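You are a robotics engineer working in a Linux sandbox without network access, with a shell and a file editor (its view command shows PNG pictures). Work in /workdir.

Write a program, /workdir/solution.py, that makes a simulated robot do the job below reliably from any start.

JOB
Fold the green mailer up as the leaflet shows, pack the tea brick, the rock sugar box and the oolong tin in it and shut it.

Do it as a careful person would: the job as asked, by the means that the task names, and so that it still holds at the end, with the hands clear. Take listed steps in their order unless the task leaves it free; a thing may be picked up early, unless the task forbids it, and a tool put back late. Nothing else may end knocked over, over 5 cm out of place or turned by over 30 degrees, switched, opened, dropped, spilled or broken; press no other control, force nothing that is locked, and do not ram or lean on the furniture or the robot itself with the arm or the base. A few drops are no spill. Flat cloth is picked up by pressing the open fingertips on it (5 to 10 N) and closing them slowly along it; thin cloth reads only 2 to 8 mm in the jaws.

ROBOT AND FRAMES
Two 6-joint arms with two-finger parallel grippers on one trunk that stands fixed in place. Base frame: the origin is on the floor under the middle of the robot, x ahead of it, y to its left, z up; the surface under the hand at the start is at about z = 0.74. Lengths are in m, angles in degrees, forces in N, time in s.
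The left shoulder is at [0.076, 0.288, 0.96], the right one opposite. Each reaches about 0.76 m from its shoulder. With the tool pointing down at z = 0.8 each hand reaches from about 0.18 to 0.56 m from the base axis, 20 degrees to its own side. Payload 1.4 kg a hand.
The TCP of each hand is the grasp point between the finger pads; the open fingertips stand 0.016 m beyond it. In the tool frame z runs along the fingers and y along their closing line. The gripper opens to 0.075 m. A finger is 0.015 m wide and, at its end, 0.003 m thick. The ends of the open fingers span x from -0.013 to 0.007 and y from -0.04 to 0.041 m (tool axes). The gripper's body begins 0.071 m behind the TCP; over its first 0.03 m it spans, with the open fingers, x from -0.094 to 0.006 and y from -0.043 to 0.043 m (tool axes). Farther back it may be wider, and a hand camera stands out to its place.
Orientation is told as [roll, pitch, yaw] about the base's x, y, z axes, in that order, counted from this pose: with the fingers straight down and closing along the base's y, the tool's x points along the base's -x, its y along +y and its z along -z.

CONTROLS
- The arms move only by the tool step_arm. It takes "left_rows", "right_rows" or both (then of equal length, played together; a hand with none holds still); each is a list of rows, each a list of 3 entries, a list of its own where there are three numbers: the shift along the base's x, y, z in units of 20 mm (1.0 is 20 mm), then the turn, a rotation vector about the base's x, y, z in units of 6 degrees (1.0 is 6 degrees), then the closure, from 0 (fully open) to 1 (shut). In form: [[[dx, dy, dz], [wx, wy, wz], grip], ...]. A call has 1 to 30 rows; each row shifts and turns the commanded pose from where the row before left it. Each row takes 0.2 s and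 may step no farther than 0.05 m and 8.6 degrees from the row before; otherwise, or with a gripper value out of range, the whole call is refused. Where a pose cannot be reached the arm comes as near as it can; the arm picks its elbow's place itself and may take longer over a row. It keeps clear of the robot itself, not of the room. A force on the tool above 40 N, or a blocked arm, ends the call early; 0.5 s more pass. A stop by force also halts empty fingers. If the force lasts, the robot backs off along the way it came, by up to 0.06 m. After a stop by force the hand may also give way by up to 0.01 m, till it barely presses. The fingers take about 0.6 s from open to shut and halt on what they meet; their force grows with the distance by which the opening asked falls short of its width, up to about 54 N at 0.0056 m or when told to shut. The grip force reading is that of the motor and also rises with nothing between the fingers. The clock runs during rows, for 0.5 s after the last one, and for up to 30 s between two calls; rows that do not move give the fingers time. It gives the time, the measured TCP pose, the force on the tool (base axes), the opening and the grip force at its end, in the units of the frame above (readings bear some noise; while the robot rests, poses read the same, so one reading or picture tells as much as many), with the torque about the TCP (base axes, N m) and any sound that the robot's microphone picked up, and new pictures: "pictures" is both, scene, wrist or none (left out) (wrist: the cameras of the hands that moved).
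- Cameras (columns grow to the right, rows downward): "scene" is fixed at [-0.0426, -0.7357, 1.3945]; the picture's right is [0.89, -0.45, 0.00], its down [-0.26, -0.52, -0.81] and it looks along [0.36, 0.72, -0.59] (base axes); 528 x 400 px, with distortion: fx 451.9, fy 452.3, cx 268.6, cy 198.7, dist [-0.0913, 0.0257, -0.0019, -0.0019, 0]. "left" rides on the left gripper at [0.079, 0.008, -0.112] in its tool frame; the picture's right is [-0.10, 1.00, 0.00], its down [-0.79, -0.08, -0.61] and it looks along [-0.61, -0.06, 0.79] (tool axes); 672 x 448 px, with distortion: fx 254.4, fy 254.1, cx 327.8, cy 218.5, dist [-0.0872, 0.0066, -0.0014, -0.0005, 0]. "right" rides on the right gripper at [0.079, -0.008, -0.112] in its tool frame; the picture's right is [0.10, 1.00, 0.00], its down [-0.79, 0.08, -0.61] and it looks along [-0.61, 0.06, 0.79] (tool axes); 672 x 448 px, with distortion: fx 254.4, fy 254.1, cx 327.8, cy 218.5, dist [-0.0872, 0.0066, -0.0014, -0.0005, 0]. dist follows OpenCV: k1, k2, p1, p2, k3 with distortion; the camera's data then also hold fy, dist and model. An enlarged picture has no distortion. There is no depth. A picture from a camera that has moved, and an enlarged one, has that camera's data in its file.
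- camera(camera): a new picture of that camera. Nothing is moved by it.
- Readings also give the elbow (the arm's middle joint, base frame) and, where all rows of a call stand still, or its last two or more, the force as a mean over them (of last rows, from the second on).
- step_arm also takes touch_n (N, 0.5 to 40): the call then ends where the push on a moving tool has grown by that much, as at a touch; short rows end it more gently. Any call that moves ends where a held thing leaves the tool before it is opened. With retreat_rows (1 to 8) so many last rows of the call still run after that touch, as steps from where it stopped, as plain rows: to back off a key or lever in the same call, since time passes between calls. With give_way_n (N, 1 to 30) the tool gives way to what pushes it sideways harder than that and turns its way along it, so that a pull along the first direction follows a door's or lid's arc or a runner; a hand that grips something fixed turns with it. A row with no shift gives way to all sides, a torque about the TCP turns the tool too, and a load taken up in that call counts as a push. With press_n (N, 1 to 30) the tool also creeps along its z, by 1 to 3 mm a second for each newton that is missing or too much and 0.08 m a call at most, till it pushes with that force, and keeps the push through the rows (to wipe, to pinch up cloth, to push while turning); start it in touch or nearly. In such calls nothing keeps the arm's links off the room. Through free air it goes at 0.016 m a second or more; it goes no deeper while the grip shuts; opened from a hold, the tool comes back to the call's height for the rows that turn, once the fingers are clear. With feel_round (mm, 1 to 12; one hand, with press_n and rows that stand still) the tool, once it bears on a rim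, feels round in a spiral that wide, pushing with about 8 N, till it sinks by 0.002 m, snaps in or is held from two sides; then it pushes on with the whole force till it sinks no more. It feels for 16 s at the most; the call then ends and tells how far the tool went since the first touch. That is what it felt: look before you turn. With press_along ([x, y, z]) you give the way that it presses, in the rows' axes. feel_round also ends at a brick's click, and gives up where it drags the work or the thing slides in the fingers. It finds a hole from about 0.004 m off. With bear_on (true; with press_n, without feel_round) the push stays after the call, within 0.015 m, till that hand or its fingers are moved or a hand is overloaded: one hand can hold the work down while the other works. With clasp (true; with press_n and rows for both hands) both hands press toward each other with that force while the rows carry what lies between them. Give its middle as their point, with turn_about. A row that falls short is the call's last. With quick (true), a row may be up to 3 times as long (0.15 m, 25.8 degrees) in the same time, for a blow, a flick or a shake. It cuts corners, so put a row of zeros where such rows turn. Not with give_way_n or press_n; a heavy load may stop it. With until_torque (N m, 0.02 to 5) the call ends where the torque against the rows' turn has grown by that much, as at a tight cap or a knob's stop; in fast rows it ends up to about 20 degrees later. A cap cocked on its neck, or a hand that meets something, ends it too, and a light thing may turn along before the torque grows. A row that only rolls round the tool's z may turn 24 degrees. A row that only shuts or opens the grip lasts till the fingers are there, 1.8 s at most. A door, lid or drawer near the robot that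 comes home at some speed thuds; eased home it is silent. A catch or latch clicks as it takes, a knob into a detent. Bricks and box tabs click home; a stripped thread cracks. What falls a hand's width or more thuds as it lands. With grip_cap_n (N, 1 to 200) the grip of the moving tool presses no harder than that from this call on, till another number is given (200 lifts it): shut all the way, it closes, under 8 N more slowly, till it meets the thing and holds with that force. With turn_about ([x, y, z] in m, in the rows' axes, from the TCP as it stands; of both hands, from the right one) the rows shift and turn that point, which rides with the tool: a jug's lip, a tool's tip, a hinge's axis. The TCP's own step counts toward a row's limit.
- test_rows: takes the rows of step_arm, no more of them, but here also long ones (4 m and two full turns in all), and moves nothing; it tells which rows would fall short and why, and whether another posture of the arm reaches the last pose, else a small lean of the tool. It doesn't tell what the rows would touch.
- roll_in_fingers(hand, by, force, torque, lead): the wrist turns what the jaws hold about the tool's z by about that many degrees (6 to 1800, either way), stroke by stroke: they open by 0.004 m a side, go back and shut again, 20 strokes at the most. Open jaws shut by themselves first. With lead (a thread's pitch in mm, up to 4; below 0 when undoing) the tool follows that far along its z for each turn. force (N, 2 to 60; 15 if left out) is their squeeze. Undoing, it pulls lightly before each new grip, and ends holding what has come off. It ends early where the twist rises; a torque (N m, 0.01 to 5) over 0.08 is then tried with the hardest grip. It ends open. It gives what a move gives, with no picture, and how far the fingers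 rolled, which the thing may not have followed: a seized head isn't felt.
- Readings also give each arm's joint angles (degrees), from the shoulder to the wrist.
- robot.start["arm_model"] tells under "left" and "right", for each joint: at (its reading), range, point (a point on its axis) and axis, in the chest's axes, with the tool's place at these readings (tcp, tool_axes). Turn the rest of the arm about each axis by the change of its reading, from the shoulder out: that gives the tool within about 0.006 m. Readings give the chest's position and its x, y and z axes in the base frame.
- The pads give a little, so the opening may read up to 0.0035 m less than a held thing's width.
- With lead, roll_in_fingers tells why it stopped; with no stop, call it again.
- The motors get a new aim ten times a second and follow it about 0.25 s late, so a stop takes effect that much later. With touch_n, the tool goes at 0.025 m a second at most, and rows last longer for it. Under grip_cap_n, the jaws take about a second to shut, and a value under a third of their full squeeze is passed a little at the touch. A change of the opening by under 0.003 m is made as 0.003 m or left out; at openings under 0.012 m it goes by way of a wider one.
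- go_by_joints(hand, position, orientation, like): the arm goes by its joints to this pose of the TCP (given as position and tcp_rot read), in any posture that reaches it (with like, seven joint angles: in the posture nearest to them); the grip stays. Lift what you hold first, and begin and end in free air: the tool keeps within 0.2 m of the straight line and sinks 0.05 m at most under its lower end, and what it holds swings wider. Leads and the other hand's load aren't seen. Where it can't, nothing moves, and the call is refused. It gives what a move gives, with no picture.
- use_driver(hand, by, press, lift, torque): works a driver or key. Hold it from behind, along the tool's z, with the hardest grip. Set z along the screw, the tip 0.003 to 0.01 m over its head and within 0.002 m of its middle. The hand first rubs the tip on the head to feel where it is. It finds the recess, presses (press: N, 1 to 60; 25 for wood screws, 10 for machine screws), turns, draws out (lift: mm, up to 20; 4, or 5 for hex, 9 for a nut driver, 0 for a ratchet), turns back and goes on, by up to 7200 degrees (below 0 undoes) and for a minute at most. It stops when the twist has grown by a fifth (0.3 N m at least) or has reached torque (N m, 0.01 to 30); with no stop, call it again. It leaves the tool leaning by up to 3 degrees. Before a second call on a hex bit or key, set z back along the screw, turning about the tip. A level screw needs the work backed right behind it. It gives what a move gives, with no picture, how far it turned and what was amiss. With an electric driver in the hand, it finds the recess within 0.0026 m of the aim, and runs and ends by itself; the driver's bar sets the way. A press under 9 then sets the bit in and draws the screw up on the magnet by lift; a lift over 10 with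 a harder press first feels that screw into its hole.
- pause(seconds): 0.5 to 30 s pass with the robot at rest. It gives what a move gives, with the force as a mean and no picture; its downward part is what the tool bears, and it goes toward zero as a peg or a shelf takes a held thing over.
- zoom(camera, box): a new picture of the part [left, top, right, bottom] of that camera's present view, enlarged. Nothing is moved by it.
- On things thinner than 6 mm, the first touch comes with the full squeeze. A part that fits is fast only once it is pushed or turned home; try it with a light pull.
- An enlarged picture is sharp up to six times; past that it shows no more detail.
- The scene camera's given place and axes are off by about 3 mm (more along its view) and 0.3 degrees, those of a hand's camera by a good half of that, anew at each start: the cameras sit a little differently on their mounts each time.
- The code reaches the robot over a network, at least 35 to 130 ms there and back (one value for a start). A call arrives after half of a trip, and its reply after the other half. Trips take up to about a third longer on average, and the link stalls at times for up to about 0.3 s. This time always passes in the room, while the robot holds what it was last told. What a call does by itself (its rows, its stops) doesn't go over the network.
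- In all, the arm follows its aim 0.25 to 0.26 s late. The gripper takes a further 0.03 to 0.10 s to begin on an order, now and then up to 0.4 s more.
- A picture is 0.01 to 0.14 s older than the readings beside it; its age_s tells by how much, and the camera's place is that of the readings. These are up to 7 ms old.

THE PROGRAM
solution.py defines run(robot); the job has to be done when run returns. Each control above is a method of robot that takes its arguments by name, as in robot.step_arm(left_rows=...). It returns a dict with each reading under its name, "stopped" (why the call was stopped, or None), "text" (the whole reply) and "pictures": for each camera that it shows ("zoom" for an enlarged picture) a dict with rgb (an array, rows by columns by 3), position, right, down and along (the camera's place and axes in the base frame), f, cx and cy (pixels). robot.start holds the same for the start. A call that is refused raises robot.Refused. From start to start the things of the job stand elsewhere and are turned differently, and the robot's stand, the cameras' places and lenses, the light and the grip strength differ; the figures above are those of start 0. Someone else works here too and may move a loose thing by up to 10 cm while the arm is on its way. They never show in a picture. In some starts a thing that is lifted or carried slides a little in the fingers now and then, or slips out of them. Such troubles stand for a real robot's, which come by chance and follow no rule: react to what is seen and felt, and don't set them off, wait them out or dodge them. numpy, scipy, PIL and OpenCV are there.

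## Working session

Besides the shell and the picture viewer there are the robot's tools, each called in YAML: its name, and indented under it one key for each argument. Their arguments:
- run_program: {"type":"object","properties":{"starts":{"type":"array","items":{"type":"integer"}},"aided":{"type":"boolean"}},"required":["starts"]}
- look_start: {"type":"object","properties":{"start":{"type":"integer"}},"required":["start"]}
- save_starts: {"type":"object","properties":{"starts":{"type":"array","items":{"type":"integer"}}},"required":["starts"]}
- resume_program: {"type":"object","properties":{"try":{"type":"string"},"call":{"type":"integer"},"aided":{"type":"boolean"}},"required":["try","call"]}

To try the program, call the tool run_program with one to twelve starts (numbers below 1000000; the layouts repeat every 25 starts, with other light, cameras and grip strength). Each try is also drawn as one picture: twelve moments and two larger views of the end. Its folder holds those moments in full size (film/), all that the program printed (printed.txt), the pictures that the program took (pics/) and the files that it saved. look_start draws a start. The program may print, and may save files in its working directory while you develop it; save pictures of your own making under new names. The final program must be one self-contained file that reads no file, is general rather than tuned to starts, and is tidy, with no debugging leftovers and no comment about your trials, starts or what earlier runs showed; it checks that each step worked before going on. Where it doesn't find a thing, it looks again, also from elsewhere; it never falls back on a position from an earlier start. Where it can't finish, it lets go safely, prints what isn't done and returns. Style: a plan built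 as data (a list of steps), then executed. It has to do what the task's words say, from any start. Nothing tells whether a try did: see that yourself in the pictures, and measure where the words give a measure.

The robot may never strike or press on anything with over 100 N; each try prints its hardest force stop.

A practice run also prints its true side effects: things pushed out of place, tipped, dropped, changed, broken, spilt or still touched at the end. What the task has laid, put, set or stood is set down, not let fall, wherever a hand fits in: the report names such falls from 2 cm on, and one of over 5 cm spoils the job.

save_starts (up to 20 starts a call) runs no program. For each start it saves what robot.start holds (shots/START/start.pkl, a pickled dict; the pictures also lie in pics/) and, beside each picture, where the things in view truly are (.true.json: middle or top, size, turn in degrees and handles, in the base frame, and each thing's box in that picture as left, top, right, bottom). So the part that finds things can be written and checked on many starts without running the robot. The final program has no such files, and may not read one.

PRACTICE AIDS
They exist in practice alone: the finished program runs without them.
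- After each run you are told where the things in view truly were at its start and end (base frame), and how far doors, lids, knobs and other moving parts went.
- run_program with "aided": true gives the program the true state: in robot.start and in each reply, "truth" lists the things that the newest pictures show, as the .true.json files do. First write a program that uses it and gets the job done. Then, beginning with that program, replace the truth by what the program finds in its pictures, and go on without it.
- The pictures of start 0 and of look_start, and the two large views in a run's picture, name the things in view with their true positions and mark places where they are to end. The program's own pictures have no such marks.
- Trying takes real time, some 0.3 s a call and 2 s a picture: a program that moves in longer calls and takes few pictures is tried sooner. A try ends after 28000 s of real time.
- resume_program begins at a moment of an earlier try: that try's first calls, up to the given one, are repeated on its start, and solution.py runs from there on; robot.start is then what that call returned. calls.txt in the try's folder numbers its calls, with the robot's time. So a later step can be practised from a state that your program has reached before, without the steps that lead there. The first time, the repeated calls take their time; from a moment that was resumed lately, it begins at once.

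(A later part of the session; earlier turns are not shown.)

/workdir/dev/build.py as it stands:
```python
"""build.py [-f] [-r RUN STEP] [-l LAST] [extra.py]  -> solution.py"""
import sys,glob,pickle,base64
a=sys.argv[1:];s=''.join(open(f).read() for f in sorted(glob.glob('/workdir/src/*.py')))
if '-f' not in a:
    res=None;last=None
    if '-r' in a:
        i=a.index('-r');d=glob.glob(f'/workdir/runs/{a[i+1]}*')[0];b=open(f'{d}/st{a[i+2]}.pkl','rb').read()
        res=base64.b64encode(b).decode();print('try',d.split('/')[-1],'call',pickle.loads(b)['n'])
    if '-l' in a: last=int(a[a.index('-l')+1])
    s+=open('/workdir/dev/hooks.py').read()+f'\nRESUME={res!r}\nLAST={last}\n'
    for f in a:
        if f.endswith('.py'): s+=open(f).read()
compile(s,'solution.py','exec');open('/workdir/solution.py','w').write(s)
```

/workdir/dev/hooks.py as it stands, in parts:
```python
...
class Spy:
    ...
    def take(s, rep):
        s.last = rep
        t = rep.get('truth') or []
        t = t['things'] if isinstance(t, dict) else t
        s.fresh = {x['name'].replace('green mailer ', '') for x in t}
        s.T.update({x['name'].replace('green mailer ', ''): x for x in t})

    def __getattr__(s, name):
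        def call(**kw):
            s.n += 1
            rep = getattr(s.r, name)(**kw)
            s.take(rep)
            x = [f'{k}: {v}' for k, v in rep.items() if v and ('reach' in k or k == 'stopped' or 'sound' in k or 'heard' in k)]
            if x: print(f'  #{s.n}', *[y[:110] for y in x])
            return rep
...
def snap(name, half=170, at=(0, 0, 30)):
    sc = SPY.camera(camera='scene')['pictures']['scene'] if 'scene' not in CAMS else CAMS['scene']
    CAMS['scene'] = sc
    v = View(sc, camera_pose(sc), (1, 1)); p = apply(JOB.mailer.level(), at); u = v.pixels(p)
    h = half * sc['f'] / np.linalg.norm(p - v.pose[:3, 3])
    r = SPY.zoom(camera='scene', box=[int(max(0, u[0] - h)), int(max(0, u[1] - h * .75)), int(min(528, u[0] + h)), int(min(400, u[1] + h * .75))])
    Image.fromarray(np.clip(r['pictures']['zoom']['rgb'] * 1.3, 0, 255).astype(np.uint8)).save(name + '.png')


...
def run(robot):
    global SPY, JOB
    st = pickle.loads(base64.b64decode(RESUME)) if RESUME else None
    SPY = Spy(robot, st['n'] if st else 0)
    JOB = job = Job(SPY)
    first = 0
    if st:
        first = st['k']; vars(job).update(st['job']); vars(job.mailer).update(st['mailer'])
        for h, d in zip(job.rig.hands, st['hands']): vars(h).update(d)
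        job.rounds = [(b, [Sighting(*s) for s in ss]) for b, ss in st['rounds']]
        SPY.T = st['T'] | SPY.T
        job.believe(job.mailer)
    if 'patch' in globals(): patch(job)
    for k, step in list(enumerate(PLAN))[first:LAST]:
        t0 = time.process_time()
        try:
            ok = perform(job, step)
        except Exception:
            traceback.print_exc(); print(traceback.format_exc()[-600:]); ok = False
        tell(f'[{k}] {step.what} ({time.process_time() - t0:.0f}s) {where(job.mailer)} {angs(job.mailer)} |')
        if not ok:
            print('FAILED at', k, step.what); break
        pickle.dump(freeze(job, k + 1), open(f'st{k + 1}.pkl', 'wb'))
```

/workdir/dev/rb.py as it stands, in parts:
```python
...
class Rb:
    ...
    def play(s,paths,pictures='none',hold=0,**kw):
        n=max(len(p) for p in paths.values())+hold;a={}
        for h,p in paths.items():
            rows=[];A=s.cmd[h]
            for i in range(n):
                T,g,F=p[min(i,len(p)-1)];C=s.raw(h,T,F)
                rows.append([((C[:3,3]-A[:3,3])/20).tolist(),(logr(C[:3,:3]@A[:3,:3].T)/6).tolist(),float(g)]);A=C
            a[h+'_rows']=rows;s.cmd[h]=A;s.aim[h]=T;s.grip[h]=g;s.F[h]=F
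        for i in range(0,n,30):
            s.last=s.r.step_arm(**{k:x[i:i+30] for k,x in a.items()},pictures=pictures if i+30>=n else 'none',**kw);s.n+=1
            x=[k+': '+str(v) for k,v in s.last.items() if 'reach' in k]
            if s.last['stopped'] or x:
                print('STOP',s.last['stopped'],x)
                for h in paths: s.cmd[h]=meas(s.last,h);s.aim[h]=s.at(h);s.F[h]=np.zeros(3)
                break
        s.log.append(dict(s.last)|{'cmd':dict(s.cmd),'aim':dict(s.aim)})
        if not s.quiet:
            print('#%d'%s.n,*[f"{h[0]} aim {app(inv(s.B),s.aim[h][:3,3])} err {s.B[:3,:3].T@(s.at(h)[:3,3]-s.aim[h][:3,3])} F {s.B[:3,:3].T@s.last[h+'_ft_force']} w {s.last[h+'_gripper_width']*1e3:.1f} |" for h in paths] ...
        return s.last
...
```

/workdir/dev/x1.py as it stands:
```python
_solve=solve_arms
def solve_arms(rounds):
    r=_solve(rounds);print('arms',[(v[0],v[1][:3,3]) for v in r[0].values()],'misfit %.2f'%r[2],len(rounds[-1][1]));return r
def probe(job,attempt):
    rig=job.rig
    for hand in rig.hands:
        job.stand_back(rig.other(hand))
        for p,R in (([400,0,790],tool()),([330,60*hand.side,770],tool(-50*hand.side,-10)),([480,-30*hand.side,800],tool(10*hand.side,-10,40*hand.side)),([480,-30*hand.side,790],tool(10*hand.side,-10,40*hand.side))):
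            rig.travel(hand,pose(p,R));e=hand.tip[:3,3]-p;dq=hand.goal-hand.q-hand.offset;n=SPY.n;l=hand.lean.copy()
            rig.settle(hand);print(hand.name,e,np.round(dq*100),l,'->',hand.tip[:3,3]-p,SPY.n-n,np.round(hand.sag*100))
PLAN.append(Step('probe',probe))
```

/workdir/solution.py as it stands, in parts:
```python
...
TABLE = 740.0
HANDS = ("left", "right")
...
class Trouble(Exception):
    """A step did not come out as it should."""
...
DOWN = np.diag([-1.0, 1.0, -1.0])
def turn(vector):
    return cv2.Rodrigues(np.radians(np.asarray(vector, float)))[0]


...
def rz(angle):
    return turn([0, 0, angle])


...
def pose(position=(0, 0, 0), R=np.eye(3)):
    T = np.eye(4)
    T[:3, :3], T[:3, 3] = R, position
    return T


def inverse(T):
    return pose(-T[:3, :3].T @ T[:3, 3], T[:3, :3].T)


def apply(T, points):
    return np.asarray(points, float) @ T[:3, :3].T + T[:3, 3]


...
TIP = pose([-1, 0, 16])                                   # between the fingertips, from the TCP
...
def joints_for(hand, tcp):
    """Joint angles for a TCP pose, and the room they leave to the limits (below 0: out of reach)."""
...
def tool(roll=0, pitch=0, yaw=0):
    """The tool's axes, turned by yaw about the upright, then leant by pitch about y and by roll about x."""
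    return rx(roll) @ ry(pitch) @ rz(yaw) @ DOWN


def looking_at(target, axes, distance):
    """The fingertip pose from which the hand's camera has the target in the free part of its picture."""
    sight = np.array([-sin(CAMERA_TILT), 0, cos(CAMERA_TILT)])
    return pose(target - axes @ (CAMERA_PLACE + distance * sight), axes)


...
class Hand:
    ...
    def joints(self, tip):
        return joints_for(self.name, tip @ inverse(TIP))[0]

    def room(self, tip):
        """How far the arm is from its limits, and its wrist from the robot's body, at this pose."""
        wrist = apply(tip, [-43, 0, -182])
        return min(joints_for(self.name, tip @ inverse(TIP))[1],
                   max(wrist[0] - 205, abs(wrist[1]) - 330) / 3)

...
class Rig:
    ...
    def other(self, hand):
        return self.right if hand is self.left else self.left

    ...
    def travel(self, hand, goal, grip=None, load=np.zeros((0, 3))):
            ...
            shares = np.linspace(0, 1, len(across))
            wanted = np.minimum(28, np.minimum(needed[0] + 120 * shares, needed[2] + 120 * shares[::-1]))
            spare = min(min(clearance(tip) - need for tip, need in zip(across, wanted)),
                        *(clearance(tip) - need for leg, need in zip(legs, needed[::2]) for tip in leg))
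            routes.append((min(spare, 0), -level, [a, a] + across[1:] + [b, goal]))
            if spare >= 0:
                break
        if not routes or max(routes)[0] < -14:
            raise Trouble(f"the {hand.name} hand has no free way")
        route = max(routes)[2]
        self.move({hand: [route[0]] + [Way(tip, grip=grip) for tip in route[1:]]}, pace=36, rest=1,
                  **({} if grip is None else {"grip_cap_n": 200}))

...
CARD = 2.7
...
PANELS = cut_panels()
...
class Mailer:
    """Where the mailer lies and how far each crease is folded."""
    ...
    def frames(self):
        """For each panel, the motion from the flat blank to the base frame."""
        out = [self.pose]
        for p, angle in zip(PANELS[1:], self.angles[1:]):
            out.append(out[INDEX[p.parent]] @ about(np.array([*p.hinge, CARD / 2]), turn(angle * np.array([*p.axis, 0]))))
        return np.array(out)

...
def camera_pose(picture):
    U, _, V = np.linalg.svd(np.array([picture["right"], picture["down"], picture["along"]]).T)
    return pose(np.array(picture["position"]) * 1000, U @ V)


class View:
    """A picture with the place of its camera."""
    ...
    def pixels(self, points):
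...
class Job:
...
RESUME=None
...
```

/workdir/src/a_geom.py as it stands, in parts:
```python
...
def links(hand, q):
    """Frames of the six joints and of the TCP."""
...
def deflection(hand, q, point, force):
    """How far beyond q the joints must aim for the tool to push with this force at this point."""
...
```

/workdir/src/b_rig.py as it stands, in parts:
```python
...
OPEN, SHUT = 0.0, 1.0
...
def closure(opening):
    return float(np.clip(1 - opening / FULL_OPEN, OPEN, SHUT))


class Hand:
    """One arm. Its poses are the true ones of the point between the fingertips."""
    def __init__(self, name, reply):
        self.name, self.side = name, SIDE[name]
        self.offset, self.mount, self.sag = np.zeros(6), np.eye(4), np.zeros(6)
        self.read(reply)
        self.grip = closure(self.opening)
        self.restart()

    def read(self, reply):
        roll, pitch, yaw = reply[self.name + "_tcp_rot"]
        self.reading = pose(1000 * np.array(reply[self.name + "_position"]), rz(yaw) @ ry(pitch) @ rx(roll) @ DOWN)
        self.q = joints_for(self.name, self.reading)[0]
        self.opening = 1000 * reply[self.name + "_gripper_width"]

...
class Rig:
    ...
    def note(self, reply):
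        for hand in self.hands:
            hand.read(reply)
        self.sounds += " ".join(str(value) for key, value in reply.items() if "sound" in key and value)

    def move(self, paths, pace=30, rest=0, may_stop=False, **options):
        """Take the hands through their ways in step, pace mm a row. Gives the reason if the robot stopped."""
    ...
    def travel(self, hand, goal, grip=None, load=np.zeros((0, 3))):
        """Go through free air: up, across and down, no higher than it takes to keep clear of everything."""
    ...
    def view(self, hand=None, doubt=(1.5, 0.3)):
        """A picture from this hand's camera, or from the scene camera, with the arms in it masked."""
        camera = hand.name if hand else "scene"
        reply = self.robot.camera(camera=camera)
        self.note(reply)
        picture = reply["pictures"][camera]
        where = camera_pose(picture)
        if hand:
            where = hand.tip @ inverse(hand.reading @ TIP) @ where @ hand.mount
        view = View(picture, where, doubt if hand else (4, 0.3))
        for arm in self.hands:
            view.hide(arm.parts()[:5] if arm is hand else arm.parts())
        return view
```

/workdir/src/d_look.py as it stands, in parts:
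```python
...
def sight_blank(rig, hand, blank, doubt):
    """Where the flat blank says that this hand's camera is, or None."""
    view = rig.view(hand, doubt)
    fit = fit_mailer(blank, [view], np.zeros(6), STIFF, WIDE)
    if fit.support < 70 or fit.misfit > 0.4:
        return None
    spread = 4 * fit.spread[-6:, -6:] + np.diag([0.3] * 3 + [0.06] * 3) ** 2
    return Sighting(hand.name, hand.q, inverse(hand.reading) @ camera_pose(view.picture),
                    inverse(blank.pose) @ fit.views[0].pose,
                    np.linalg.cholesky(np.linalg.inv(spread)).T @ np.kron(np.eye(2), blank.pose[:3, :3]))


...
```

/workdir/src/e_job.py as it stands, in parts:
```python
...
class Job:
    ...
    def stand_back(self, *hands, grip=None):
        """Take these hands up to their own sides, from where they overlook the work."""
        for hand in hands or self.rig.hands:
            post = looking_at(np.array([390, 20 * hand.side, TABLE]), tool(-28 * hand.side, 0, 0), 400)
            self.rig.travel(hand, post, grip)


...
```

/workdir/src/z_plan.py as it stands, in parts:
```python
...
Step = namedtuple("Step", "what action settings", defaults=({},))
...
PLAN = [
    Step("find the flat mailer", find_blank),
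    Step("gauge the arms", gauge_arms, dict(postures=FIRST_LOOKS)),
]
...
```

```bash
cd /workdir; python3 - <<'EOF'
s=open('src/b_rig.py').read()
s=s.replace('''        self.read(reply)
        self.grip = closure(self.opening)
''','''        self.read(reply)
        self.eye = inverse(self.reading) @ camera_pose(reply["pictures"][name])
        self.grip = closure(self.opening)
''')
s=s.replace('''        reply = self.robot.camera(camera=camera)
        self.note(reply)
        picture = reply["pictures"][camera]
        where = camera_pose(picture)
        if hand:
            where = hand.tip @ inverse(hand.reading @ TIP) @ where @ hand.mount
''','''        picture = self.robot.camera(camera=camera)["pictures"][camera]
        where = camera_pose(picture)
        if hand:
            hand.q = joints_for(hand.name, where @ inverse(hand.eye))[0]
            where = hand.tip @ inverse(TIP) @ hand.eye @ hand.mount
''')
open('src/b_rig.py','w').write(s)
s=open('src/d_look.py').read()
s=s.replace("inverse(hand.reading) @ camera_pose(view.picture),\n                    inverse","hand.eye, inverse")
open('src/d_look.py','w').write(s)
s=open('dev/hooks.py').read()
s=s.replace("    JOB = job = Job(SPY)\n","""    if st:
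        fake = dict(position=[0, 0, 0], right=[1, 0, 0], down=[0, 1, 0], along=[0, 0, 1])
        SPY.start = dict(SPY.pause(seconds=0.5), pictures=dict(left=fake, right=fake))
    JOB = job = Job(SPY)
""").replace("traceback.print_exc(); print(traceback.format_exc()[-600:])","print(traceback.format_exc()[-700:])")
open('dev/hooks.py','w').write(s)
EOF
cat > dev/mock.py <<'EOF'
"""mock.py K : run solution.py on a perfect kinematic robot with drawn pictures (no physics)."""
import sys,pickle,os,json,glob,numpy as np
from scipy.spatial.transform import Rotation as Rot
exec(open('/workdir/solution.py').read())
class Mock:
    class Refused(Exception): pass
    def __init__(s,k):
        s.start=pickle.load(open(f'/workdir/shots/{k}/start.pkl','rb'));s.H={h:Hand(h,s.start) for h in HANDS}
        s.T={h:s.H[h].reading for h in HANDS};s.g={h:0 for h in HANDS};s.rows=0;s.pics=0
        s.things={x['name']:x for f in glob.glob(f'/workdir/shots/{k}/pics/*.true.json') for x in json.load(open(f))['things']}
        if RESUME:
            for h,d in zip(HANDS,pickle.loads(base64.b64decode(RESUME))['hands']): s.T[h]=d['command'];s.g[h]=d['grip']
    def rep(s):
        r={'stopped':None}
        for h in HANDS:
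            r[h+'_position']=s.T[h][:3,3]/1e3;r[h+'_tcp_rot']=Rot.from_matrix(s.T[h][:3,:3]@DOWN).as_euler('xyz',degrees=True)
            r[h+'_gripper_width']=max(.075*(1-s.g[h]),.002);r[h+'_ft_force']=np.zeros(3)
        return r
    def step_arm(s,**k):
        for i in range(30):
            for h in HANDS:
                R=k.get(h+'_rows',[])
                if i<len(R):
                    d,w,s.g[h]=R[i];s.rows+=1
                    if np.linalg.norm(d)>2.5 or np.linalg.norm(w)*6>8.6: print('ROW TOO LONG',h,i,R[i])
                    s.T[h]=pose(s.T[h][:3,3]+20*np.array(d),turn(6*np.array(w))@s.T[h][:3,:3])
                    if joints_for(h,s.T[h])[1]<-1: print('LIMIT',h,joints_for(h,s.T[h]))
            d=np.linalg.norm(apply(s.T['left'],[-44,0,-120])-apply(s.T['right'],[-44,0,-120]))
            if d<135 and i<len(k.get('left_rows',k.get('right_rows'))): print('CLOSE %.0f'%d,end=' ')
        return s.rep()
    def camera(s,camera):
        s.pics+=1;c=dict(s.start['pictures'][camera])
        if camera!='scene':
            W=s.T[camera]@s.H[camera].eye;c.update(position=W[:3,3]/1e3,right=W[:3,0],down=W[:3,1],along=W[:3,2])
        if DRAW:
            g=s.things['green mailer'];m=Mailer(pose([g['centre'][0]*1e3,g['centre'][1]*1e3,TABLE],rz(g['yaw'])))
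            v=View(c,camera_pose(c),(1,1));im=np.full(c['rgb'].shape,170,np.uint8)
            for p,F in zip(PANELS,m.frames()):
                o=np.array([(*q[:2],CARD) for q in p.outline]);o=np.vstack([np.linspace(a,b,8) for a,b in zip(o,np.roll(o,-1,0))])
                cv2.fillPoly(im,[np.round(v.pixels(apply(F,o))*8).astype(np.int32)],(40,100,60),cv2.LINE_AA,3)
            c['rgb']=im
        return {'pictures':{camera:c}}
    def zoom(s,**k): return {'pictures':{'zoom':s.start['pictures']['scene']}}
    def __getattr__(s,n): return lambda **k:s.rep()
DRAW=not RESUME;MOCK=True
os.chdir('/tmp')
for k in sys.argv[1:]:
    m=Mock(int(k));run(m);print('rows',m.rows,'pics',m.pics)
EOF
python3 dev/build.py dev/x1.py; python3 dev/mock.py 21 | cut -c1-200; python3 dev/build.py -l 2 dev/x1.py; python3 dev/mock.py 3 18 24 16 | cut -c1-200 | grep -v "^#"; python3 dev/build.py dev/x1.py
```

```text
Traceback (most recent call last):
  File "<string>", line 904, in run
  File "<string>", line 787, in perform
  File "<string>", line 727, in find_blank
  File "<string>", line 368, in travel
  File "<string>", line 300, in move
  File "<string>", line 311, in send
  File "<string>", line 831, in call
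ValueError: The truth value of an array with more than one element is ambiguous. Use a.any() or a.all()

#1 [0] find the flat mailer (0s) @440.0,0.0,0.0  |
FAILED at 0 find the flat mailer
rows 11 pics 0
Traceback (most recent call last):
  File "<string>", line 904, in run
  File "<string>", line 787, in perform
  File "<string>", line 727, in find_blank
  File "<string>", line 368, in travel
  File "<string>", line 300, in move
  File "<string>", line 311, in send
  File "<string>", line 831, in call
ValueError: The truth value of an array with more than one element is ambiguous. Use a.any() or a.all()

FAILED at 0 find the flat mailer
rows 11 pics 0
Traceback (most recent call last):
  File "<string>", line 904, in run
  File "<string>", line 787, in perform
  File "<string>", line 727, in find_blank
  File "<string>", line 368, in travel
  File "<string>", line 300, in move
  File "<string>", line 311, in send
  File "<string>", line 831, in call
ValueError: The truth value of an array with more than one element is ambiguous. Use a.any() or a.all()

FAILED at 0 find the flat mailer
rows 13 pics 0
Traceback (most recent call last):
  File "<string>", line 904, in run
  File "<string>", line 787, in perform
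  File "<string>", line 727, in find_blank
  File "<string>", line 368, in travel
  File "<string>", line 300, in move
  File "<string>", line 311, in send
  File "<string>", line 831, in call
ValueError: The truth value of an array with more than one element is ambiguous. Use a.any() or a.all()

FAILED at 0 find the flat mailer
rows 12 pics 0
Traceback (most recent call last):
  File "<string>", line 904, in run
  File "<string>", line 787, in perform
  File "<string>", line 727, in find_blank
  File "<string>", line 368, in travel
  File "<string>", line 300, in move
  File "<string>", line 311, in send
  File "<string>", line 831, in call
ValueError: The truth value of an array with more than one element is ambiguous. Use a.any() or a.all()

FAILED at 0 find the flat mailer
rows 11 pics 0
```

```bash
cd /workdir; sed -i "s/if v and ('reach' in k or k == 'stopped' or 'sound' in k or 'heard' in k)\]/if ('reach' in k or k == 'stopped' or 'sound' in k or 'heard' in k) and v]/" dev/hooks.py
python3 dev/build.py dev/x1.py; python3 dev/mock.py 21 | cut -c1-160; python3 dev/build.py -l 2 dev/x1.py; python3 dev/mock.py 3 18 24 16 | cut -c1-200 | grep -v "^#"|head -20; python3 dev/build.py dev/x1.py
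```

```text
#5 [0] find the flat mailer (2s) @492.1,-72.5,2.0  |
arms [(array([ 0.,  0.,  0., -0.,  0.,  0.]), array([-0.1,  0.1,  0.2])), (array([ 0.,  0.,  0., -0.,  0.,  0.]), array([-0.1,  0. ,  0.2]))] misfit 0.18 12
#33 [1] gauge the arms (2s) @491.5,-70.1,2.0  |
left [ 0.9 -1.  -1.8] [ -8. -33.  25.  20. -15. -12.] [ 1.  1. -1. -1.  1.  1.] -> [-1.9  1.1  2.9] 3 [ -5. -22.  17.  13. -13. -11.]
left [-3.   1.3 -1.3] [ 13. -11. -42.   7.  28.  23.] [-1.  1.  1. -1. -1. -1.] -> [ 4.2 -1.   2.9] 3 [  3. -31. -17.  19.  10.   7.]
probe: a pose is out of reach
left [-0.5  0.1 -0.6] [-11.  -2.  -8.   1. -25. -19.] [ 1.  1.  1. -1.  1.  1.] -> [ 0.3 -1.1  1.4] 3 [ -4. -32. -24.  20. -10.  -8.]
left [-0.1  0.3  0.3] [12. -1. -1.  0. 25. 20.] [-1.  1.  1. -1. -1. -1.] -> [-0.1  0.3  0.3] 0 [ -4. -32. -24.  20. -10.  -8.]
probe: a pose is out of reach
left [-0.2 -0.1 -0.1] [-4. -1. -1.  0. -5. -4.] [ 1.  1.  1. -1.  1.  1.] -> [-0.2 -0.1 -0.1] 0 [ -4. -32. -24.  20. -10.  -8.]
left [-0.1  0.3  0.3] [12. -1. -1.  0. 25. 20.] [-1.  1.  1. -1. -1. -1.] -> [-0.1  0.3  0.3] 0 [ -4. -32. -24.  20. -10.  -8.]
probe: a pose is out of reach
#51 [2] probe (1s) @491.5,-70.1,2.0  |
FAILED at 2 probe
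rows 532 pics 15
arms [(array([ 0.,  0.,  0., -0.,  0.,  0.]), array([-0.2, -0. ,  0.2])), (array([ 0.,  0.,  0., -0.,  0.,  0.]), array([ 0.1, -0.1,  0.3]))] misfit 0.15 12
rows 337 pics 15
gauge the arms: the right hand has no free way
gauge the arms: the right hand has no free way
gauge the arms: the right hand has no free way
FAILED at 1 gauge the arms
rows 817 pics 39
gauge the arms: the left hand has no free way
gauge the arms: the right hand has no free way
gauge the arms: the right hand has no free way
FAILED at 1 gauge the arms
rows 58 pics 4
gauge the arms: the left hand has no free way
gauge the arms: the right hand has no free way
gauge the arms: the right hand has no free way
FAILED at 1 gauge the arms
rows 54 pics 4
```

```bash
cd /workdir; python3 dev/build.py -l 2 dev/x1.py; python3 - <<'EOF'
s=open('solution.py').read()
s=s.replace('''            raise Trouble(f"the {hand.name} hand has no free way")''','''            print([(round(r[0]),r[1]) for r in routes],needed,hand.aim[:3,3],hand.room(hand.aim),goal[:3,3],hand.joints(goal),other.aim[:3,3]);raise Trouble("nfw")''')
open('solution.py','w').write(s)
EOF
python3 dev/mock.py 18 24 | cut -c1-250 | grep -v "^#"|head -20; python3 - <<'EOF'
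exec(open('/workdir/solution.py').read())
print(joints_for('left',pose([480,-30,790],tool(10,-10,40))@inverse(TIP)))
for d in (400,):
  T=looking_at(np.array([390,20,740]),tool(-28),d);print(T[:3,3],joints_for('left',T@inverse(TIP)),apply(T,[-43,0,-140]))
EOF
```

```text
[(-16, np.float64(-740.0)), (-16, np.float64(-790.0)), (-16, np.float64(-830.0)), (-14, np.float64(-880.0))] [-1. 28. 28.] [345.5  39.5 876.5] 13.930354599222596 [498.3  14.2 877.2] [23.9 54.  53.5 61.8 67.3 91. ] [353.1 139.5 964.7]
gauge the arms: nfw
[(-16, np.float64(-740.0)), (-16, np.float64(-790.0)), (-16, np.float64(-830.0)), (-14, np.float64(-880.0))] [-1. 28. 28.] [345.4  39.5 876.5] 13.93997921325105 [498.2  14.2 877.2] [23.9 54.  53.5 61.8 67.3 91. ] [353.1 139.5 964.7]
gauge the arms: nfw
[(-16, np.float64(-740.0)), (-16, np.float64(-790.0)), (-16, np.float64(-830.0)), (-14, np.float64(-880.0))] [-1. 28. 28.] [345.4  39.5 876.5] 13.939979213251362 [498.2  14.2 877.2] [23.9 54.  53.5 61.8 67.3 91. ] [353.1 139.5 964.7]
gauge the arms: nfw
FAILED at 1 gauge the arms
rows 817 pics 39
[(-25, np.float64(-740.0)), (-25, np.float64(-790.0)), (-25, np.float64(-830.0)), (-26, np.float64(-880.0))] [-2. 28. 28.] [341.5 -84.3 958.5] 10.309403038824072 [351.4 -23.1 855.4] [38.3 51.7 58.3 73.4 74.8 36.8] [ 353.1 -139.5  964.7]
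gauge the arms: nfw
[(-27, np.float64(-740.0)), (-27, np.float64(-790.0)), (-27, np.float64(-830.0)), (-27, np.float64(-880.0)), (-27, np.float64(-940.0)), (-28, np.float64(-1000.0)), (-26, np.float64(-1050.0))] [-2.2 28.  -0.5] [ 353.1 -139.5  964.7] 22.201185643471234
gauge the arms: nfw
[(-27, np.float64(-740.0)), (-27, np.float64(-790.0)), (-27, np.float64(-830.0)), (-27, np.float64(-880.0)), (-27, np.float64(-940.0)), (-28, np.float64(-1000.0)), (-26, np.float64(-1050.0))] [-2.2 28.  -0.5] [ 353.1 -139.5  964.7] 22.201185643471234
gauge the arms: nfw
FAILED at 1 gauge the arms
rows 58 pics 4
(array([ 38.5,  80. ,  13.8,  84.5, 104. ,  77.4]), np.float64(-3.6721303419788))
[353.1 139.5 964.7] (array([12.6, 14.1, 93.5, 65.8, 62.7, 14.2]), np.float64(22.201185643471234)) [ 396.1  205.2 1088.3]
```

```bash
cd /workdir; sed -i 's/post = looking_at(np.array(\[390, 20 \* hand.side, TABLE\]), tool(-28 \* hand.side, 0, 0), 400)/post = looking_at(np.array([400, 70 * hand.side, TABLE]), tool(-40 * hand.side), 420)/' src/e_job.py; sed -i 's/\[480,-30/[420,-30/g' dev/x1.py;  python3 dev/build.py -l 2 dev/x1.py; python3 dev/mock.py 18 24 16 9 2 14 | cut -c1-100 | grep -v "^#"|head -20; python3 dev/build.py dev/x1.py
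```

```text
arms [(array([ 0.1,  0.1, -0.1,  0.1,  0. ,  0.1]), array([-0.2, -0. ,  0.2])), (array([-0.,  0.,  0
rows 347 pics 15
arms [(array([ 0.,  0., -0., -0.,  0.,  0.]), array([-0. ,  0.1,  0.2])), (array([ 0. , -0. ,  0.1, 
rows 352 pics 15
arms [(array([-0. ,  0. ,  0.1, -0. , -0. ,  0. ]), array([-0. ,  0. ,  0.2])), (array([ 0.1, -0. , 
rows 323 pics 14
arms [(array([ 0. ,  0.1, -0. ,  0. ,  0. ,  0. ]), array([0.1, 0. , 0.2])), (array([ 0. ,  0. ,  0.
rows 357 pics 15
arms [(array([ 0. , -0. ,  0.1, -0.1, -0. ,  0.1]), array([-0.1, -0.1,  0.3])), (array([0., 0., 0., 
rows 355 pics 15
arms [(array([ 0. ,  0.1, -0. ,  0. ,  0. ,  0.1]), array([-0.1,  0. ,  0.1])), (array([ 0. ,  0. , 
rows 343 pics 15
```

run_program:
  starts: [21]
  aided: true

```text
start 21: the program ran to its end; ended at 155 s after 66 calls; force stops 0; side effects: none; picture: runs/027_start21/film.png
truly, at the start (base frame, m): green mailer middle [0.492, -0.07, 0.741], turned 2.0 degrees; tea brick middle [0.368, -0.311, 0.749], turned -57.0 degrees; green mailer inside top [0.492, -0.066, 0.743], turned 2.0 degrees; rock sugar box middle [0.5, -0.269, 0.75], turned 40.0 degrees; oolong tin middle [0.342, 0.217, 0.75], turned -101.0 degrees; green mailer left back ear middle [0.369, 0.013, 0.741], turned to 0.0 degrees (shut 90.0, open 0.0); green mailer left lid wing middle [0.379, 0.102, 0.741], turned to 0.0 degrees (shut 90.0, open 0.0); green mailer left inner wall middle [0.301, -0.075, 0.741], turned to 0.0 degrees (shut 90.0, open 0.0); green mailer left wall top middle [0.333, -0.075, 0.741], turned to 0.0 degrees (shut 90.0, open 0.0); green mailer left outer wall middle [0.365, -0.074, 0.741], turned to -0.0 degrees (shut 90.0, open 0.0); green mailer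 left front ear middle [0.374, -0.16, 0.741], turned to -0.0 degrees (shut 90.0, open 0.0); green mailer back wall middle [0.49, 0.018, 0.741], turned to -0.0 degrees (shut 90.0, open 0.0); green mailer front wall middle [0.495, -0.158, 0.741], turned to 0.0 degrees (shut 90.0, open 0.0); green mailer lid middle [0.488, 0.104, 0.741], turned to -0.0 degrees (shut 90.0, open 0.0); green mailer tuck flap middle [0.486, 0.187, 0.741], turned to -0.0 degrees (shut 90.0, open 0.0); green mailer right front ear middle [0.616, -0.154, 0.741], turned to -0.0 degrees (shut 90.0, open 0.0)
truly, at the end (base frame, m): green mailer middle [0.494, -0.067, 0.742], turned 1.0 degrees; tea brick middle [0.368, -0.311, 0.749], turned -57.0 degrees; green mailer inside top [0.494, -0.063, 0.743], turned 1.0 degrees; rock sugar box middle [0.5, -0.269, 0.75], turned 40.0 degrees; oolong tin middle [0.342, 0.217, 0.75], turned -101.0 degrees; green mailer left back ear middle [0.371, 0.018, 0.742], turned to 0.0 degrees (shut 90.0, open 0.0); green mailer back wall middle [0.492, 0.021, 0.742], turned to -0.0 degrees (shut 90.0, open 0.0); green mailer left lid wing middle [0.383, 0.107, 0.742], turned to 0.0 degrees (shut 90.0, open 0.0); green mailer lid middle [0.491, 0.108, 0.742], turned to 0.0 degrees (shut 90.0, open 0.0); green mailer left outer wall middle [0.366, -0.069, 0.742], turned to -0.0 degrees (shut 90.0, open 0.0); green mailer left wall top middle [0.334, -0.069, 0.742], turned to -0.0 degrees (shut 90.0, open 0.0); green mailer left inner wall middle [0.302, -0.07, 0.742], turned to 0.1 degrees (shut 90.0, open 0.0); green mailer tuck flap middle [0.49, 0.19, 0.742], turned to -0.0 degrees (shut 90.0, open 0.0); green mailer left front ear middle [0.374, -0.156,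 0.742], turned to 0.0 degrees (shut 90.0, open 0.0); green mailer right back ear middle [0.613, 0.022, 0.742], turned to 0.0 degrees (shut 90.0, open 0.0); green mailer front wall middle [0.495, -0.155, 0.742], turned to 0.0 degrees (shut 90.0, open 0.0)
truly, parts that move: green mailer left back ear turns from 90 (shut) to 0 (open) degrees: 0 at the start, 0 to 0 on the way, 0 at the end; green mailer left lid wing turns from 90 (shut) to 0 (open) degrees: 0 at the start, 0 to 0 on the way, 0 at the end; green mailer left inner wall turns from 90 (shut) to 0 (open) degrees: 0 at the start, 0 to 0.1 on the way, 0.1 at the end; green mailer left wall top turns from 90 (shut) to 0 (open) degrees: 0 at the start, -0.1 to 0 on the way, -0 at the end; green mailer left outer wall turns from 90 (shut) to 0 (open) degrees: -0 at the start, -0 to -0 on the way, -0 at the end; green mailer left front ear turns from 90 (shut) to 0 (open) degrees: -0 at the start, -0 to -0 on the way, 0 at the end; green mailer back wall turns from 90 (shut) to 0 (open) degrees: -0 at the start, -0 to -0 on the way, -0 at the end; green mailer front wall turns from 90 (shut) to 0 (open) degrees: 0 at the start, 0 to 0 on the way, 0 at the end
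#5 [0] find the flat mailer (2s) @498.1,-61.6,1.9  | T@492.0,-70.0,2.0 t0  ~RFE,RBE,RW,RT,RI
arms [(array([-2.8, -0.1,  0.5,  4.7, -2.2, -2.9]), array([ 0.3,  0.2, -0.7])), (array([ 1.8, -0.7,  0.9, -0.9,  0.4, -1.8]), array([ 2.4,  0.8, -2.3]))] misfit 1.19 12
#33 [1] gauge the arms (2s) @485.8,-57.9,3.4  | T@492.0,-70.0,2.0 t0  ~li,fl,LG,RI,RG
left [-0.7  1.1 -1.5] [   1.   35. -100.   73.  -12.    5.] [ 1.  1. -1. -1.  1.  1.] -> [-0.  -0.1  0.5] 3 [  1.  -7. -51.  40.  -1.  19.]
left [-2.1 -0.6  3.8] [ 17.  48. -36.   3. 101. -36.] [-1.  1.  1. -1. -1. -1.] -> [-1.7 -0.7  2.5] 3 [ 41.  40. -32. -32. 239. -88.]
left [ 2.7  1.  -3.9] [ -58. -124.  139.  -46. -230.   62.] [ 1.  1.  1. -1.  1.  1.] -> [ 1.6 -0.9  2. ] 3 [-16. -20.   4. -13.   7. -20.]
left [-0.3  1.5 -1.9] [   7.   42. -124.   91.  -10.   -3.] [-0.9  1.   1.  -1.  -1.   0.9] -> [ 4.9 -2.2  4.1] 3 [-14.  19. -78.  25.   6. -23.]
right [-0.3  1.1 -0.2] [-13.  25. -50.  56.   4.   7.] [ 1.  1. -1. -1.  1.  1.] -> [ 0.1  0.5 -0.2] 2 [-11.   9. -33.  31.  -9.  -5.]
right [ 1.9 -2.1  5.2] [ 82.  69.  19. -90. 121.  72.] [-1.  1.  1. -1. -1. -1.] -> [2.3 3.  4.3] 3 [101.  81.  41.  -9. 231. -28.]
right [-3.9 -3.8 -9.3] [ -88.  -59. -111.   55. -230.   55.] [ 1.  1.  1. -1.  1.  1.] -> [ 0.7  0.6 -0.8] 3 [  1.  21. -28.   6.   8.  14.]
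right [-0.1  0.1 -0.8] [ -7. -33.  45. -32. -14.  -8.] [-1.   1.   1.  -1.  -1.   0.3] -> [-0.2  0.4  1.7] 3 [  7.  -2. -16.  22.   4.   1.]
#66 [2] probe (1s) @485.8,-57.9,3.4  | T@494.0,-67.0,1.0 t0  ~RFE,RW,RT,RI,RG
```

```bash
cd /workdir; cat > dev/x1.py <<'EOF'
def probe(job,attempt):
    rig=job.rig;rs=np.random.RandomState(1);log=[]
    def rec(h): log.append((h.name,h.command.copy(),h.lean.copy(),h.reading.copy(),h.goal-h.offset))
    for hand in rig.hands:
        job.stand_back(rig.other(hand))
        for i in range(14):
            while 1:
                T=pose([rs.uniform(290,500),rs.uniform(-60,220)*hand.side,rs.uniform(800,900)],tool(-rs.uniform(-15,55)*hand.side,rs.uniform(-25,10),rs.uniform(-60,60)))
                if hand.room(T)>6: break
            rig.travel(hand,T,SHUT);rec(hand)
            for k in range(3):
                rig.move({hand:pose(rs.randn(3)*[1.5,4,1.5][k])@hand.aim},rest=1);rec(hand)
    pickle.dump(log,open('log.pkl','wb'))
PLAN.append(Step('probe',probe))
EOF
python3 dev/build.py -r 027 2 dev/x1.py; python3 dev/mock.py 21; head -c 600 runs/027_start21/calls.txt
```

```text
try 027_start21 call 33
#150 [2] probe (1s) @485.8,-57.9,3.4  | T@492.0,-70.0,2.0 t0  ~
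rows 810 pics 0
1 2.8 s step_arm
2 6.2 s step_arm
3 6.2 s camera
4 6.3 s camera
5 6.3 s camera
6 11.7 s step_arm
7 15.5 s step_arm
8 15.5 s camera
9 18.6 s step_arm
10 18.6 s camera
11 22.3 s step_arm
12 22.3 s camera
13 27.8 s step_arm
14 27.8 s camera
15 34.1 s step_arm
16 34.1 s camera
17 40.8 s step_arm
18 42.7 s step_arm
19 42.8 s camera
20 48.8 s step_arm
21 53.2 s step_arm
22 53.2 s camera
23 56.3 s step_arm
24 56.3 s camera
25 60.0 s step_arm
26 60.0 s camera
27 65.4 s step_arm
28 65.5 s camera
29 71.8 s step_arm
30 71.8 s camera
31 78.5 s step_arm
32 80.4 s step_arm
33 80.5 s camera
34 86.8 s step_ar
```

resume_program:
  try: "027_start21"
  call: 33

```text
start 21: the program ran to its end; ended at 310 s after 117 calls; force stops 0; side effects: none; picture: runs/028_start21/film.png
truly, at the start (base frame, m): green mailer middle [0.492, -0.07, 0.741], turned 2.0 degrees; tea brick middle [0.368, -0.311, 0.749], turned -57.0 degrees; green mailer inside top [0.492, -0.066, 0.743], turned 2.0 degrees; rock sugar box middle [0.5, -0.269, 0.75], turned 40.0 degrees; oolong tin middle [0.342, 0.217, 0.75], turned -101.0 degrees; green mailer left back ear middle [0.369, 0.013, 0.741], turned to 0.0 degrees (shut 90.0, open 0.0); green mailer left lid wing middle [0.379, 0.102, 0.741], turned to 0.0 degrees (shut 90.0, open 0.0); green mailer left inner wall middle [0.301, -0.075, 0.741], turned to 0.0 degrees (shut 90.0, open 0.0); green mailer left wall top middle [0.333, -0.075, 0.741], turned to 0.0 degrees (shut 90.0, open 0.0); green mailer left outer wall middle [0.365, -0.074, 0.741], turned to -0.0 degrees (shut 90.0, open 0.0); green mailer left front ear middle [0.374, -0.16, 0.741], turned to -0.0 degrees (shut 90.0, open 0.0); green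 mailer back wall middle [0.49, 0.018, 0.741], turned to -0.0 degrees (shut 90.0, open 0.0); green mailer front wall middle [0.495, -0.158, 0.741], turned to 0.0 degrees (shut 90.0, open 0.0); green mailer lid middle [0.488, 0.104, 0.741], turned to -0.0 degrees (shut 90.0, open 0.0); green mailer tuck flap middle [0.486, 0.187, 0.741], turned to -0.0 degrees (shut 90.0, open 0.0); green mailer right front ear middle [0.616, -0.154, 0.741], turned to -0.0 degrees (shut 90.0, open 0.0)
truly, at the end (base frame, m): green mailer middle [0.492, -0.07, 0.741], turned 2.0 degrees; tea brick middle [0.368, -0.311, 0.749], turned -57.0 degrees; green mailer inside top [0.492, -0.066, 0.743], turned 2.0 degrees; rock sugar box middle [0.5, -0.269, 0.75], turned 40.0 degrees; oolong tin middle [0.342, 0.217, 0.75], turned -101.0 degrees; green mailer left inner wall middle [0.301, -0.075, 0.741], turned to 0.0 degrees (shut 90.0, open 0.0); green mailer left wall top middle [0.333, -0.075, 0.741], turned to 0.0 degrees (shut 90.0, open 0.0); green mailer left outer wall middle [0.365, -0.074, 0.741], turned to -0.0 degrees (shut 90.0, open 0.0); green mailer left front ear middle [0.374, -0.16, 0.741], turned to -0.0 degrees (shut 90.0, open 0.0); green mailer left back ear middle [0.369, 0.013, 0.741], turned to 0.0 degrees (shut 90.0, open 0.0); green mailer front wall middle [0.495, -0.158, 0.741], turned to 0.0 degrees (shut 90.0, open 0.0); green mailer left lid wing middle [0.379, 0.102, 0.741], turned to 0.0 degrees (shut 90.0, open 0.0); green mailer tuck flap middle [0.486, 0.187, 0.741], turned to -0.0 degrees (shut 90.0, open 0.0); green mailer back wall middle [0.49, 0.018, 0.741], turned to -0.0 degrees (shut 90.0, open 0.0); green mailer lid middle [0.488, 0.104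, 0.741], turned to -0.0 degrees (shut 90.0, open 0.0); green mailer right lid wing middle [0.596, 0.108, 0.741], turned to 0.0 degrees (shut 90.0, open 0.0)
truly, parts that move: green mailer left back ear turns from 90 (shut) to 0 (open) degrees: 0 at the start, 0 to 0 on the way, 0 at the end; green mailer left lid wing turns from 90 (shut) to 0 (open) degrees: 0 at the start, 0 to 0 on the way, 0 at the end; green mailer left inner wall turns from 90 (shut) to 0 (open) degrees: 0 at the start, 0 to 0 on the way, 0 at the end; green mailer left wall top turns from 90 (shut) to 0 (open) degrees: 0 at the start, 0 to 0 on the way, 0 at the end; green mailer left outer wall turns from 90 (shut) to 0 (open) degrees: -0 at the start, -0 to -0 on the way, -0 at the end; green mailer left front ear turns from 90 (shut) to 0 (open) degrees: -0 at the start, -0 to -0 on the way, -0 at the end; green mailer back wall turns from 90 (shut) to 0 (open) degrees: -0 at the start, -0 to -0 on the way, -0 at the end; green mailer front wall turns from 90 (shut) to 0 (open) degrees: 0 at the start, 0 to 0 on the way, 0 at the end
#150 [2] probe (1s) @485.8,-57.9,3.4  | T@492.0,-70.0,2.0 t0  ~
```

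```bash
cd /workdir; cat > /tmp/t3.py <<'EOF'
import pickle,glob
exec(''.join(open(f).read() for f in sorted(glob.glob('/workdir/src/*.py'))))
np.set_printoptions(precision=2,suppress=True,linewidth=200)
L=pickle.load(open('runs/028_start21/log.pkl','rb'))
def grav(h,q):
    return deflection(h,q,apply(links(h,q)[-1],[-40,0,-110]),np.array([0,0,-1.]))
for h in HANDS:
    D=[l for l in L if l[0]==h]
    for mode in ('stick','stick+d','stick+d+g','stick+g'):
        def f(p):
            r=[]
            for _,C,lean,R,goal in D:
                C2=pose(C[:3,3]+p[6:9],turn(p[9:12])@C[:3,:3]) if '+d' in mode else C
                q=joints_for(h,C2)[0];qm=joints_for(h,R)[0]
                r.append(qm-(q-lean*p[:6]+(p[12:18]*grav(h,q) if '+g' in mode else 0)))
            return np.r_[np.ravel(r),p*.01]
        o=least_squares(f,np.zeros(18));r=o.fun[:-18].reshape(-1,6)
        print(h,mode,o.x[:6],o.x[6:12],o.x[12:],'rms big',r[::4].std(0),'small',r[np.arange(len(r))%4>0].std(0))
    for (_,C,lean,R,goal),x in list(zip(D,r))[:8]: print(lean,joints_for(h,R)[0]-joints_for(h,C)[0],x)
EOF
python3 /tmp/t3.py
```

```text
left stick [0.09 0.28 0.23 0.15 0.14 0.12] [0. 0. 0. 0. 0. 0.] [0. 0. 0. 0. 0. 0.] rms big [0.15 0.25 0.39 0.37 0.23 0.19] small [0.12 0.23 0.35 0.33 0.17 0.15]
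left stick+d [0.11 0.27 0.21 0.13 0.13 0.12] [-0.18  0.89 -1.55  0.07  0.15  0.07] [0. 0. 0. 0. 0. 0.] rms big [0.14 0.25 0.36 0.37 0.22 0.21] small [0.12 0.23 0.33 0.32 0.16 0.14]
left stick+d+g [0.1  0.27 0.22 0.16 0.13 0.12] [ 0.11  0.72 -1.04  0.09  0.17  0.06] [ 0.   -0.14  1.08 -0.66 -0.05  5.27] rms big [0.14 0.24 0.35 0.35 0.22 0.2 ] small [0.12 0.23 0.33 0.32 0.16 0.14]
left stick+g [0.09 0.29 0.22 0.14 0.13 0.12] [0. 0. 0. 0. 0. 0.] [ 0.    0.47  0.7  -0.43  0.24  8.4 ] rms big [0.15 0.24 0.38 0.35 0.23 0.19] small [0.12 0.23 0.35 0.33 0.17 0.15]
[ 1. -1.  1. -1.  1. -1.] [-0.38  0.2   0.48 -0.51 -0.06 -0.16] [-0.29 -0.21  0.57 -0.52  0.09 -0.33]
[ 1.   -1.   -0.62  1.    1.    1.  ] [-0.28  0.34  0.66 -0.63 -0.03 -0.54] [-0.19 -0.07  0.39 -0.36  0.12 -0.45]
[-1.   -1.    1.   -1.    0.3  -0.92] [ 0.01  0.39  0.23 -0.24  0.16 -0.09] [-0.08 -0.01  0.32 -0.25  0.21 -0.24]
[-0.87 -1.   -1.    1.    0.34 -0.8 ] [ 0.01  0.31  0.34 -0.17  0.16 -0.09] [-0.07 -0.09 -0.01  0.1   0.22 -0.23]
[-1. -1.  1. -1. -1.  1.] [-0.24  0.26 -0.03  0.3  -0.28 -0.61] [-0.33 -0.13  0.06  0.39 -0.44 -0.33]
[ 1. -1.  1. -1.  1.  1.] [-0.39  0.5  -0.05 -0.02 -0.6  -0.34] [-0.3   0.1   0.04  0.07 -0.49 -0.06]
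[-1.  1.  1. -1. -1. -1.] [-0.05 -0.19  0.71 -0.97 -0.15  0.05] [-0.14 -0.01  0.81 -0.89 -0.31  0.09]
[-1.    0.83 -1.    1.   -1.   -1.  ] [-0.12 -0.08  0.97 -1.11 -0.14  0.05] [-0.21  0.06  0.62 -0.74 -0.3   0.08]
right stick [0.13 0.28 0.09 0.07 0.19 0.13] [0. 0. 0. 0. 0. 0.] [0. 0. 0. 0. 0. 0.] rms big [0.12 0.27 0.49 0.31 0.15 0.18] small [0.11 0.26 0.36 0.26 0.12 0.18]
right stick+d [0.16 0.28 0.11 0.07 0.18 0.13] [-0.5   0.8  -0.16  0.05 -0.02  0.11] [0. 0. 0. 0. 0. 0.] rms big [0.13 0.26 0.48 0.3  0.15 0.18] small [0.11 0.25 0.34 0.26 0.12 0.18]
right stick+d+g [0.15 0.28 0.11 0.07 0.15 0.12] [ 0.43  1.42  0.84  0.2  -0.23  0.17] [-0.    0.21  1.01  0.44  0.93 -4.64] rms big [0.12 0.25 0.46 0.3  0.14 0.16] small [0.1  0.24 0.35 0.24 0.12 0.17]
right stick+g [0.13 0.28 0.11 0.07 0.19 0.13] [0. 0. 0. 0. 0. 0.] [ 0.   -0.01  0.69 -0.17  0.08 -6.27] rms big [0.12 0.27 0.5  0.31 0.15 0.18] small [0.11 0.26 0.36 0.26 0.12 0.17]
[ 1.  1.  1. -1.  1.  1.] [-0.04  0.33 -0.7  -0.07 -0.18  0.04] [ 0.09  0.62 -0.73 -0.08  0.01  0.1 ]
[ 0.74  1.   -1.    0.67  0.85  0.79] [-0.05  0.45 -0.6   0.01 -0.18  0.08] [ 0.05  0.74 -0.86  0.13 -0.02  0.11]
[ 1.  1. -1.  1.  1.  1.] [-0.24  0.14 -0.29 -0.03 -0.3  -0.08] [-0.1   0.43 -0.55  0.11 -0.12 -0.03]
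[ 0.63  1.   -1.    1.    0.79  0.69] [-0.15 -0.28  0.14 -0.18 -0.23 -0.04] [-0.07  0.01 -0.12 -0.04 -0.09 -0.02]
[-1.  1. -1.  1. -1. -1.] [ 0.08  0.02 -0.65  0.27  0.28 -0.  ] [-0.05  0.31 -0.87  0.33  0.07 -0.2 ]
[-1.  -1.   1.   1.  -0.9 -1. ] [ 0.17  0.84 -0.79  0.2   0.24 -0.05] [ 0.04  0.56 -0.79  0.26  0.05 -0.26]
[-1.   -1.    1.   -1.    0.07 -1.  ] [ 0.39  0.47 -0.44  0.31  0.1   0.33] [ 0.26  0.19 -0.44  0.22  0.09  0.13]
[-1.   -1.    1.    1.    0.31 -1.  ] [ 0.32  0.05  0.42 -0.38  0.04  0.24] [ 0.18 -0.23  0.43 -0.33  0.09  0.03]
```

```bash
cd /workdir; cat >> /tmp/t3.py <<'EOF'
print()
for h in HANDS:
    D=[l for l in L if l[0]==h]
    E=np.array([(R@TIP-links(h,g)[-1]@TIP)[:3,3] for _,C,lean,R,g in D]);print(h,E.mean(0),E[::4].std(0),E.std(0))
    for i in range(8,24):
        _,C,lean,R,g=D[i];p=D[i-1]
        qc=joints_for(h,C)[0];qm=joints_for(h,R)[0]
        if i%4: print('  dcmd',qc-joints_for(h,p[1])[0],'dq',qm-joints_for(h,p[3])[0],'lag',qm-qc,E[i])
        else: print(qc.round(),'lean',lean,'lag',qm-qc,E[i])
    break
EOF
python3 /tmp/t3.py | tail -17
```

```text
left [-0.51  0.54 -1.54] [1.   1.04 0.96] [0.91 0.94 0.87]
[  7. -11. 142.  22.  58.  54.] lean [-1. -1.  1.  1. -1. -1.] lag [ 0.11 -0.18  0.55 -0.61 -0.14  0.26] [-2.88 -0.5  -0.78]
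  dcmd [ 0.53 -0.02  0.14 -0.76  0.34  0.65] dq [ 0.27 -0.02  0.08 -0.36  0.13  0.29] lag [-0.15 -0.18  0.49 -0.21 -0.36 -0.09] [-2.32 -0.08 -0.47]
  dcmd [ 0.66  1.36 -0.31 -1.02  0.34  0.73] dq [ 0.88  1.47 -0.65 -0.58  0.74  0.6 ] lag [ 0.07 -0.07  0.15  0.23  0.04 -0.23] [-1.56  0.02 -2.5 ]
  dcmd [ 0.35 -0.56  0.61 -0.48  0.14  0.39] dq [ 0.13 -0.44  0.56 -0.59  0.02  0.21] lag [-0.15  0.05  0.1   0.12 -0.08 -0.41] [-1.41  0.84 -1.75]
[ 37.  25. 109.   4.  80.  38.] lean [ 1.  1. -1. -1.  1. -1.] lag [ 0.03 -0.61  0.68 -0.07  0.16  0.13] [-0.77  0.62 -0.01]
  dcmd [ 0.14 -0.68 -0.42  0.96  0.08  0.24] dq [ 0.03 -0.08 -0.33  0.88 -0.08  0.03] lag [-0.08 -0.01  0.78 -0.15 -0.01 -0.09] [-1.96  2.11 -1.97]
  dcmd [ 0.29  0.74 -0.52  0.25  0.18  0.34] dq [ 0.33  0.38 -0.94  0.2   0.09  0.19] lag [-0.04 -0.38  0.36 -0.19 -0.09 -0.24] [-0.56  0.29 -0.41]
  dcmd [-0.44  0.38 -0.82  0.49 -0.43 -0.47] dq [-0.24  0.33 -0.69  0.45 -0.08 -0.19] lag [ 0.17 -0.43  0.49 -0.23  0.25  0.03] [-1.04  0.49 -0.81]
[31. 45. 85. 12. 63.  3.] lean [-1.  1. -1.  1. -1. -1.] lag [ 0.03 -0.22  0.06  0.03  0.28  0.26] [ 0.49  0.54 -0.42]
  dcmd [-0.08 -0.92  0.54  0.15 -0.04 -0.07] dq [-0.13 -0.2   0.33  0.19 -0.23 -0.47] lag [-0.02  0.5  -0.16  0.07  0.1  -0.14] [-0.52  1.41 -1.99]
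  dcmd [-0.33  0.9  -1.74  1.27 -0.18 -0.32] dq [-0.28  0.11 -1.42  1.19 -0.1  -0.17] lag [ 0.03 -0.28  0.16 -0.01  0.17  0.01] [ 0.14  0.62 -0.33]
  dcmd [-0.14 -1.11  1.12 -0.29 -0.08 -0.14] dq [-0.15 -0.29  0.77 -0.16  0.06 -0.03] lag [ 0.02  0.54 -0.18  0.11  0.31  0.12] [-0.46  1.39 -2.73]
[ -3.   6. 133.  15.  64.  62.] lean [-1. -1.  1.  1.  1.  1.] lag [ 0.03  0.58 -0.41 -0.08 -0.13 -0.32] [ 0.12  0.4  -0.87]
  dcmd [-0.68  1.    0.15 -0.44 -0.54 -0.96] dq [-0.6   0.62  0.3  -0.22 -0.27 -0.9 ] lag [ 0.11  0.2  -0.26  0.14  0.13 -0.25] [-1.22 -0.15 -3.02]
  dcmd [ 0.45 -1.99  1.34 -0.26  0.26  0.55] dq [ 0.14 -1.53  1.19 -0.11  0.03  0.34] lag [-0.2   0.67 -0.42  0.3  -0.09 -0.47] [ 0.1   0.58 -1.11]
  dcmd [-0.13  1.4   0.02 -0.73 -0.06 -0.17] dq [-0.05  0.45  0.26 -0.78  0.1   0.02] lag [-0.12 -0.28 -0.18  0.25  0.07 -0.28] [-0.63  0.68 -0.84]
```

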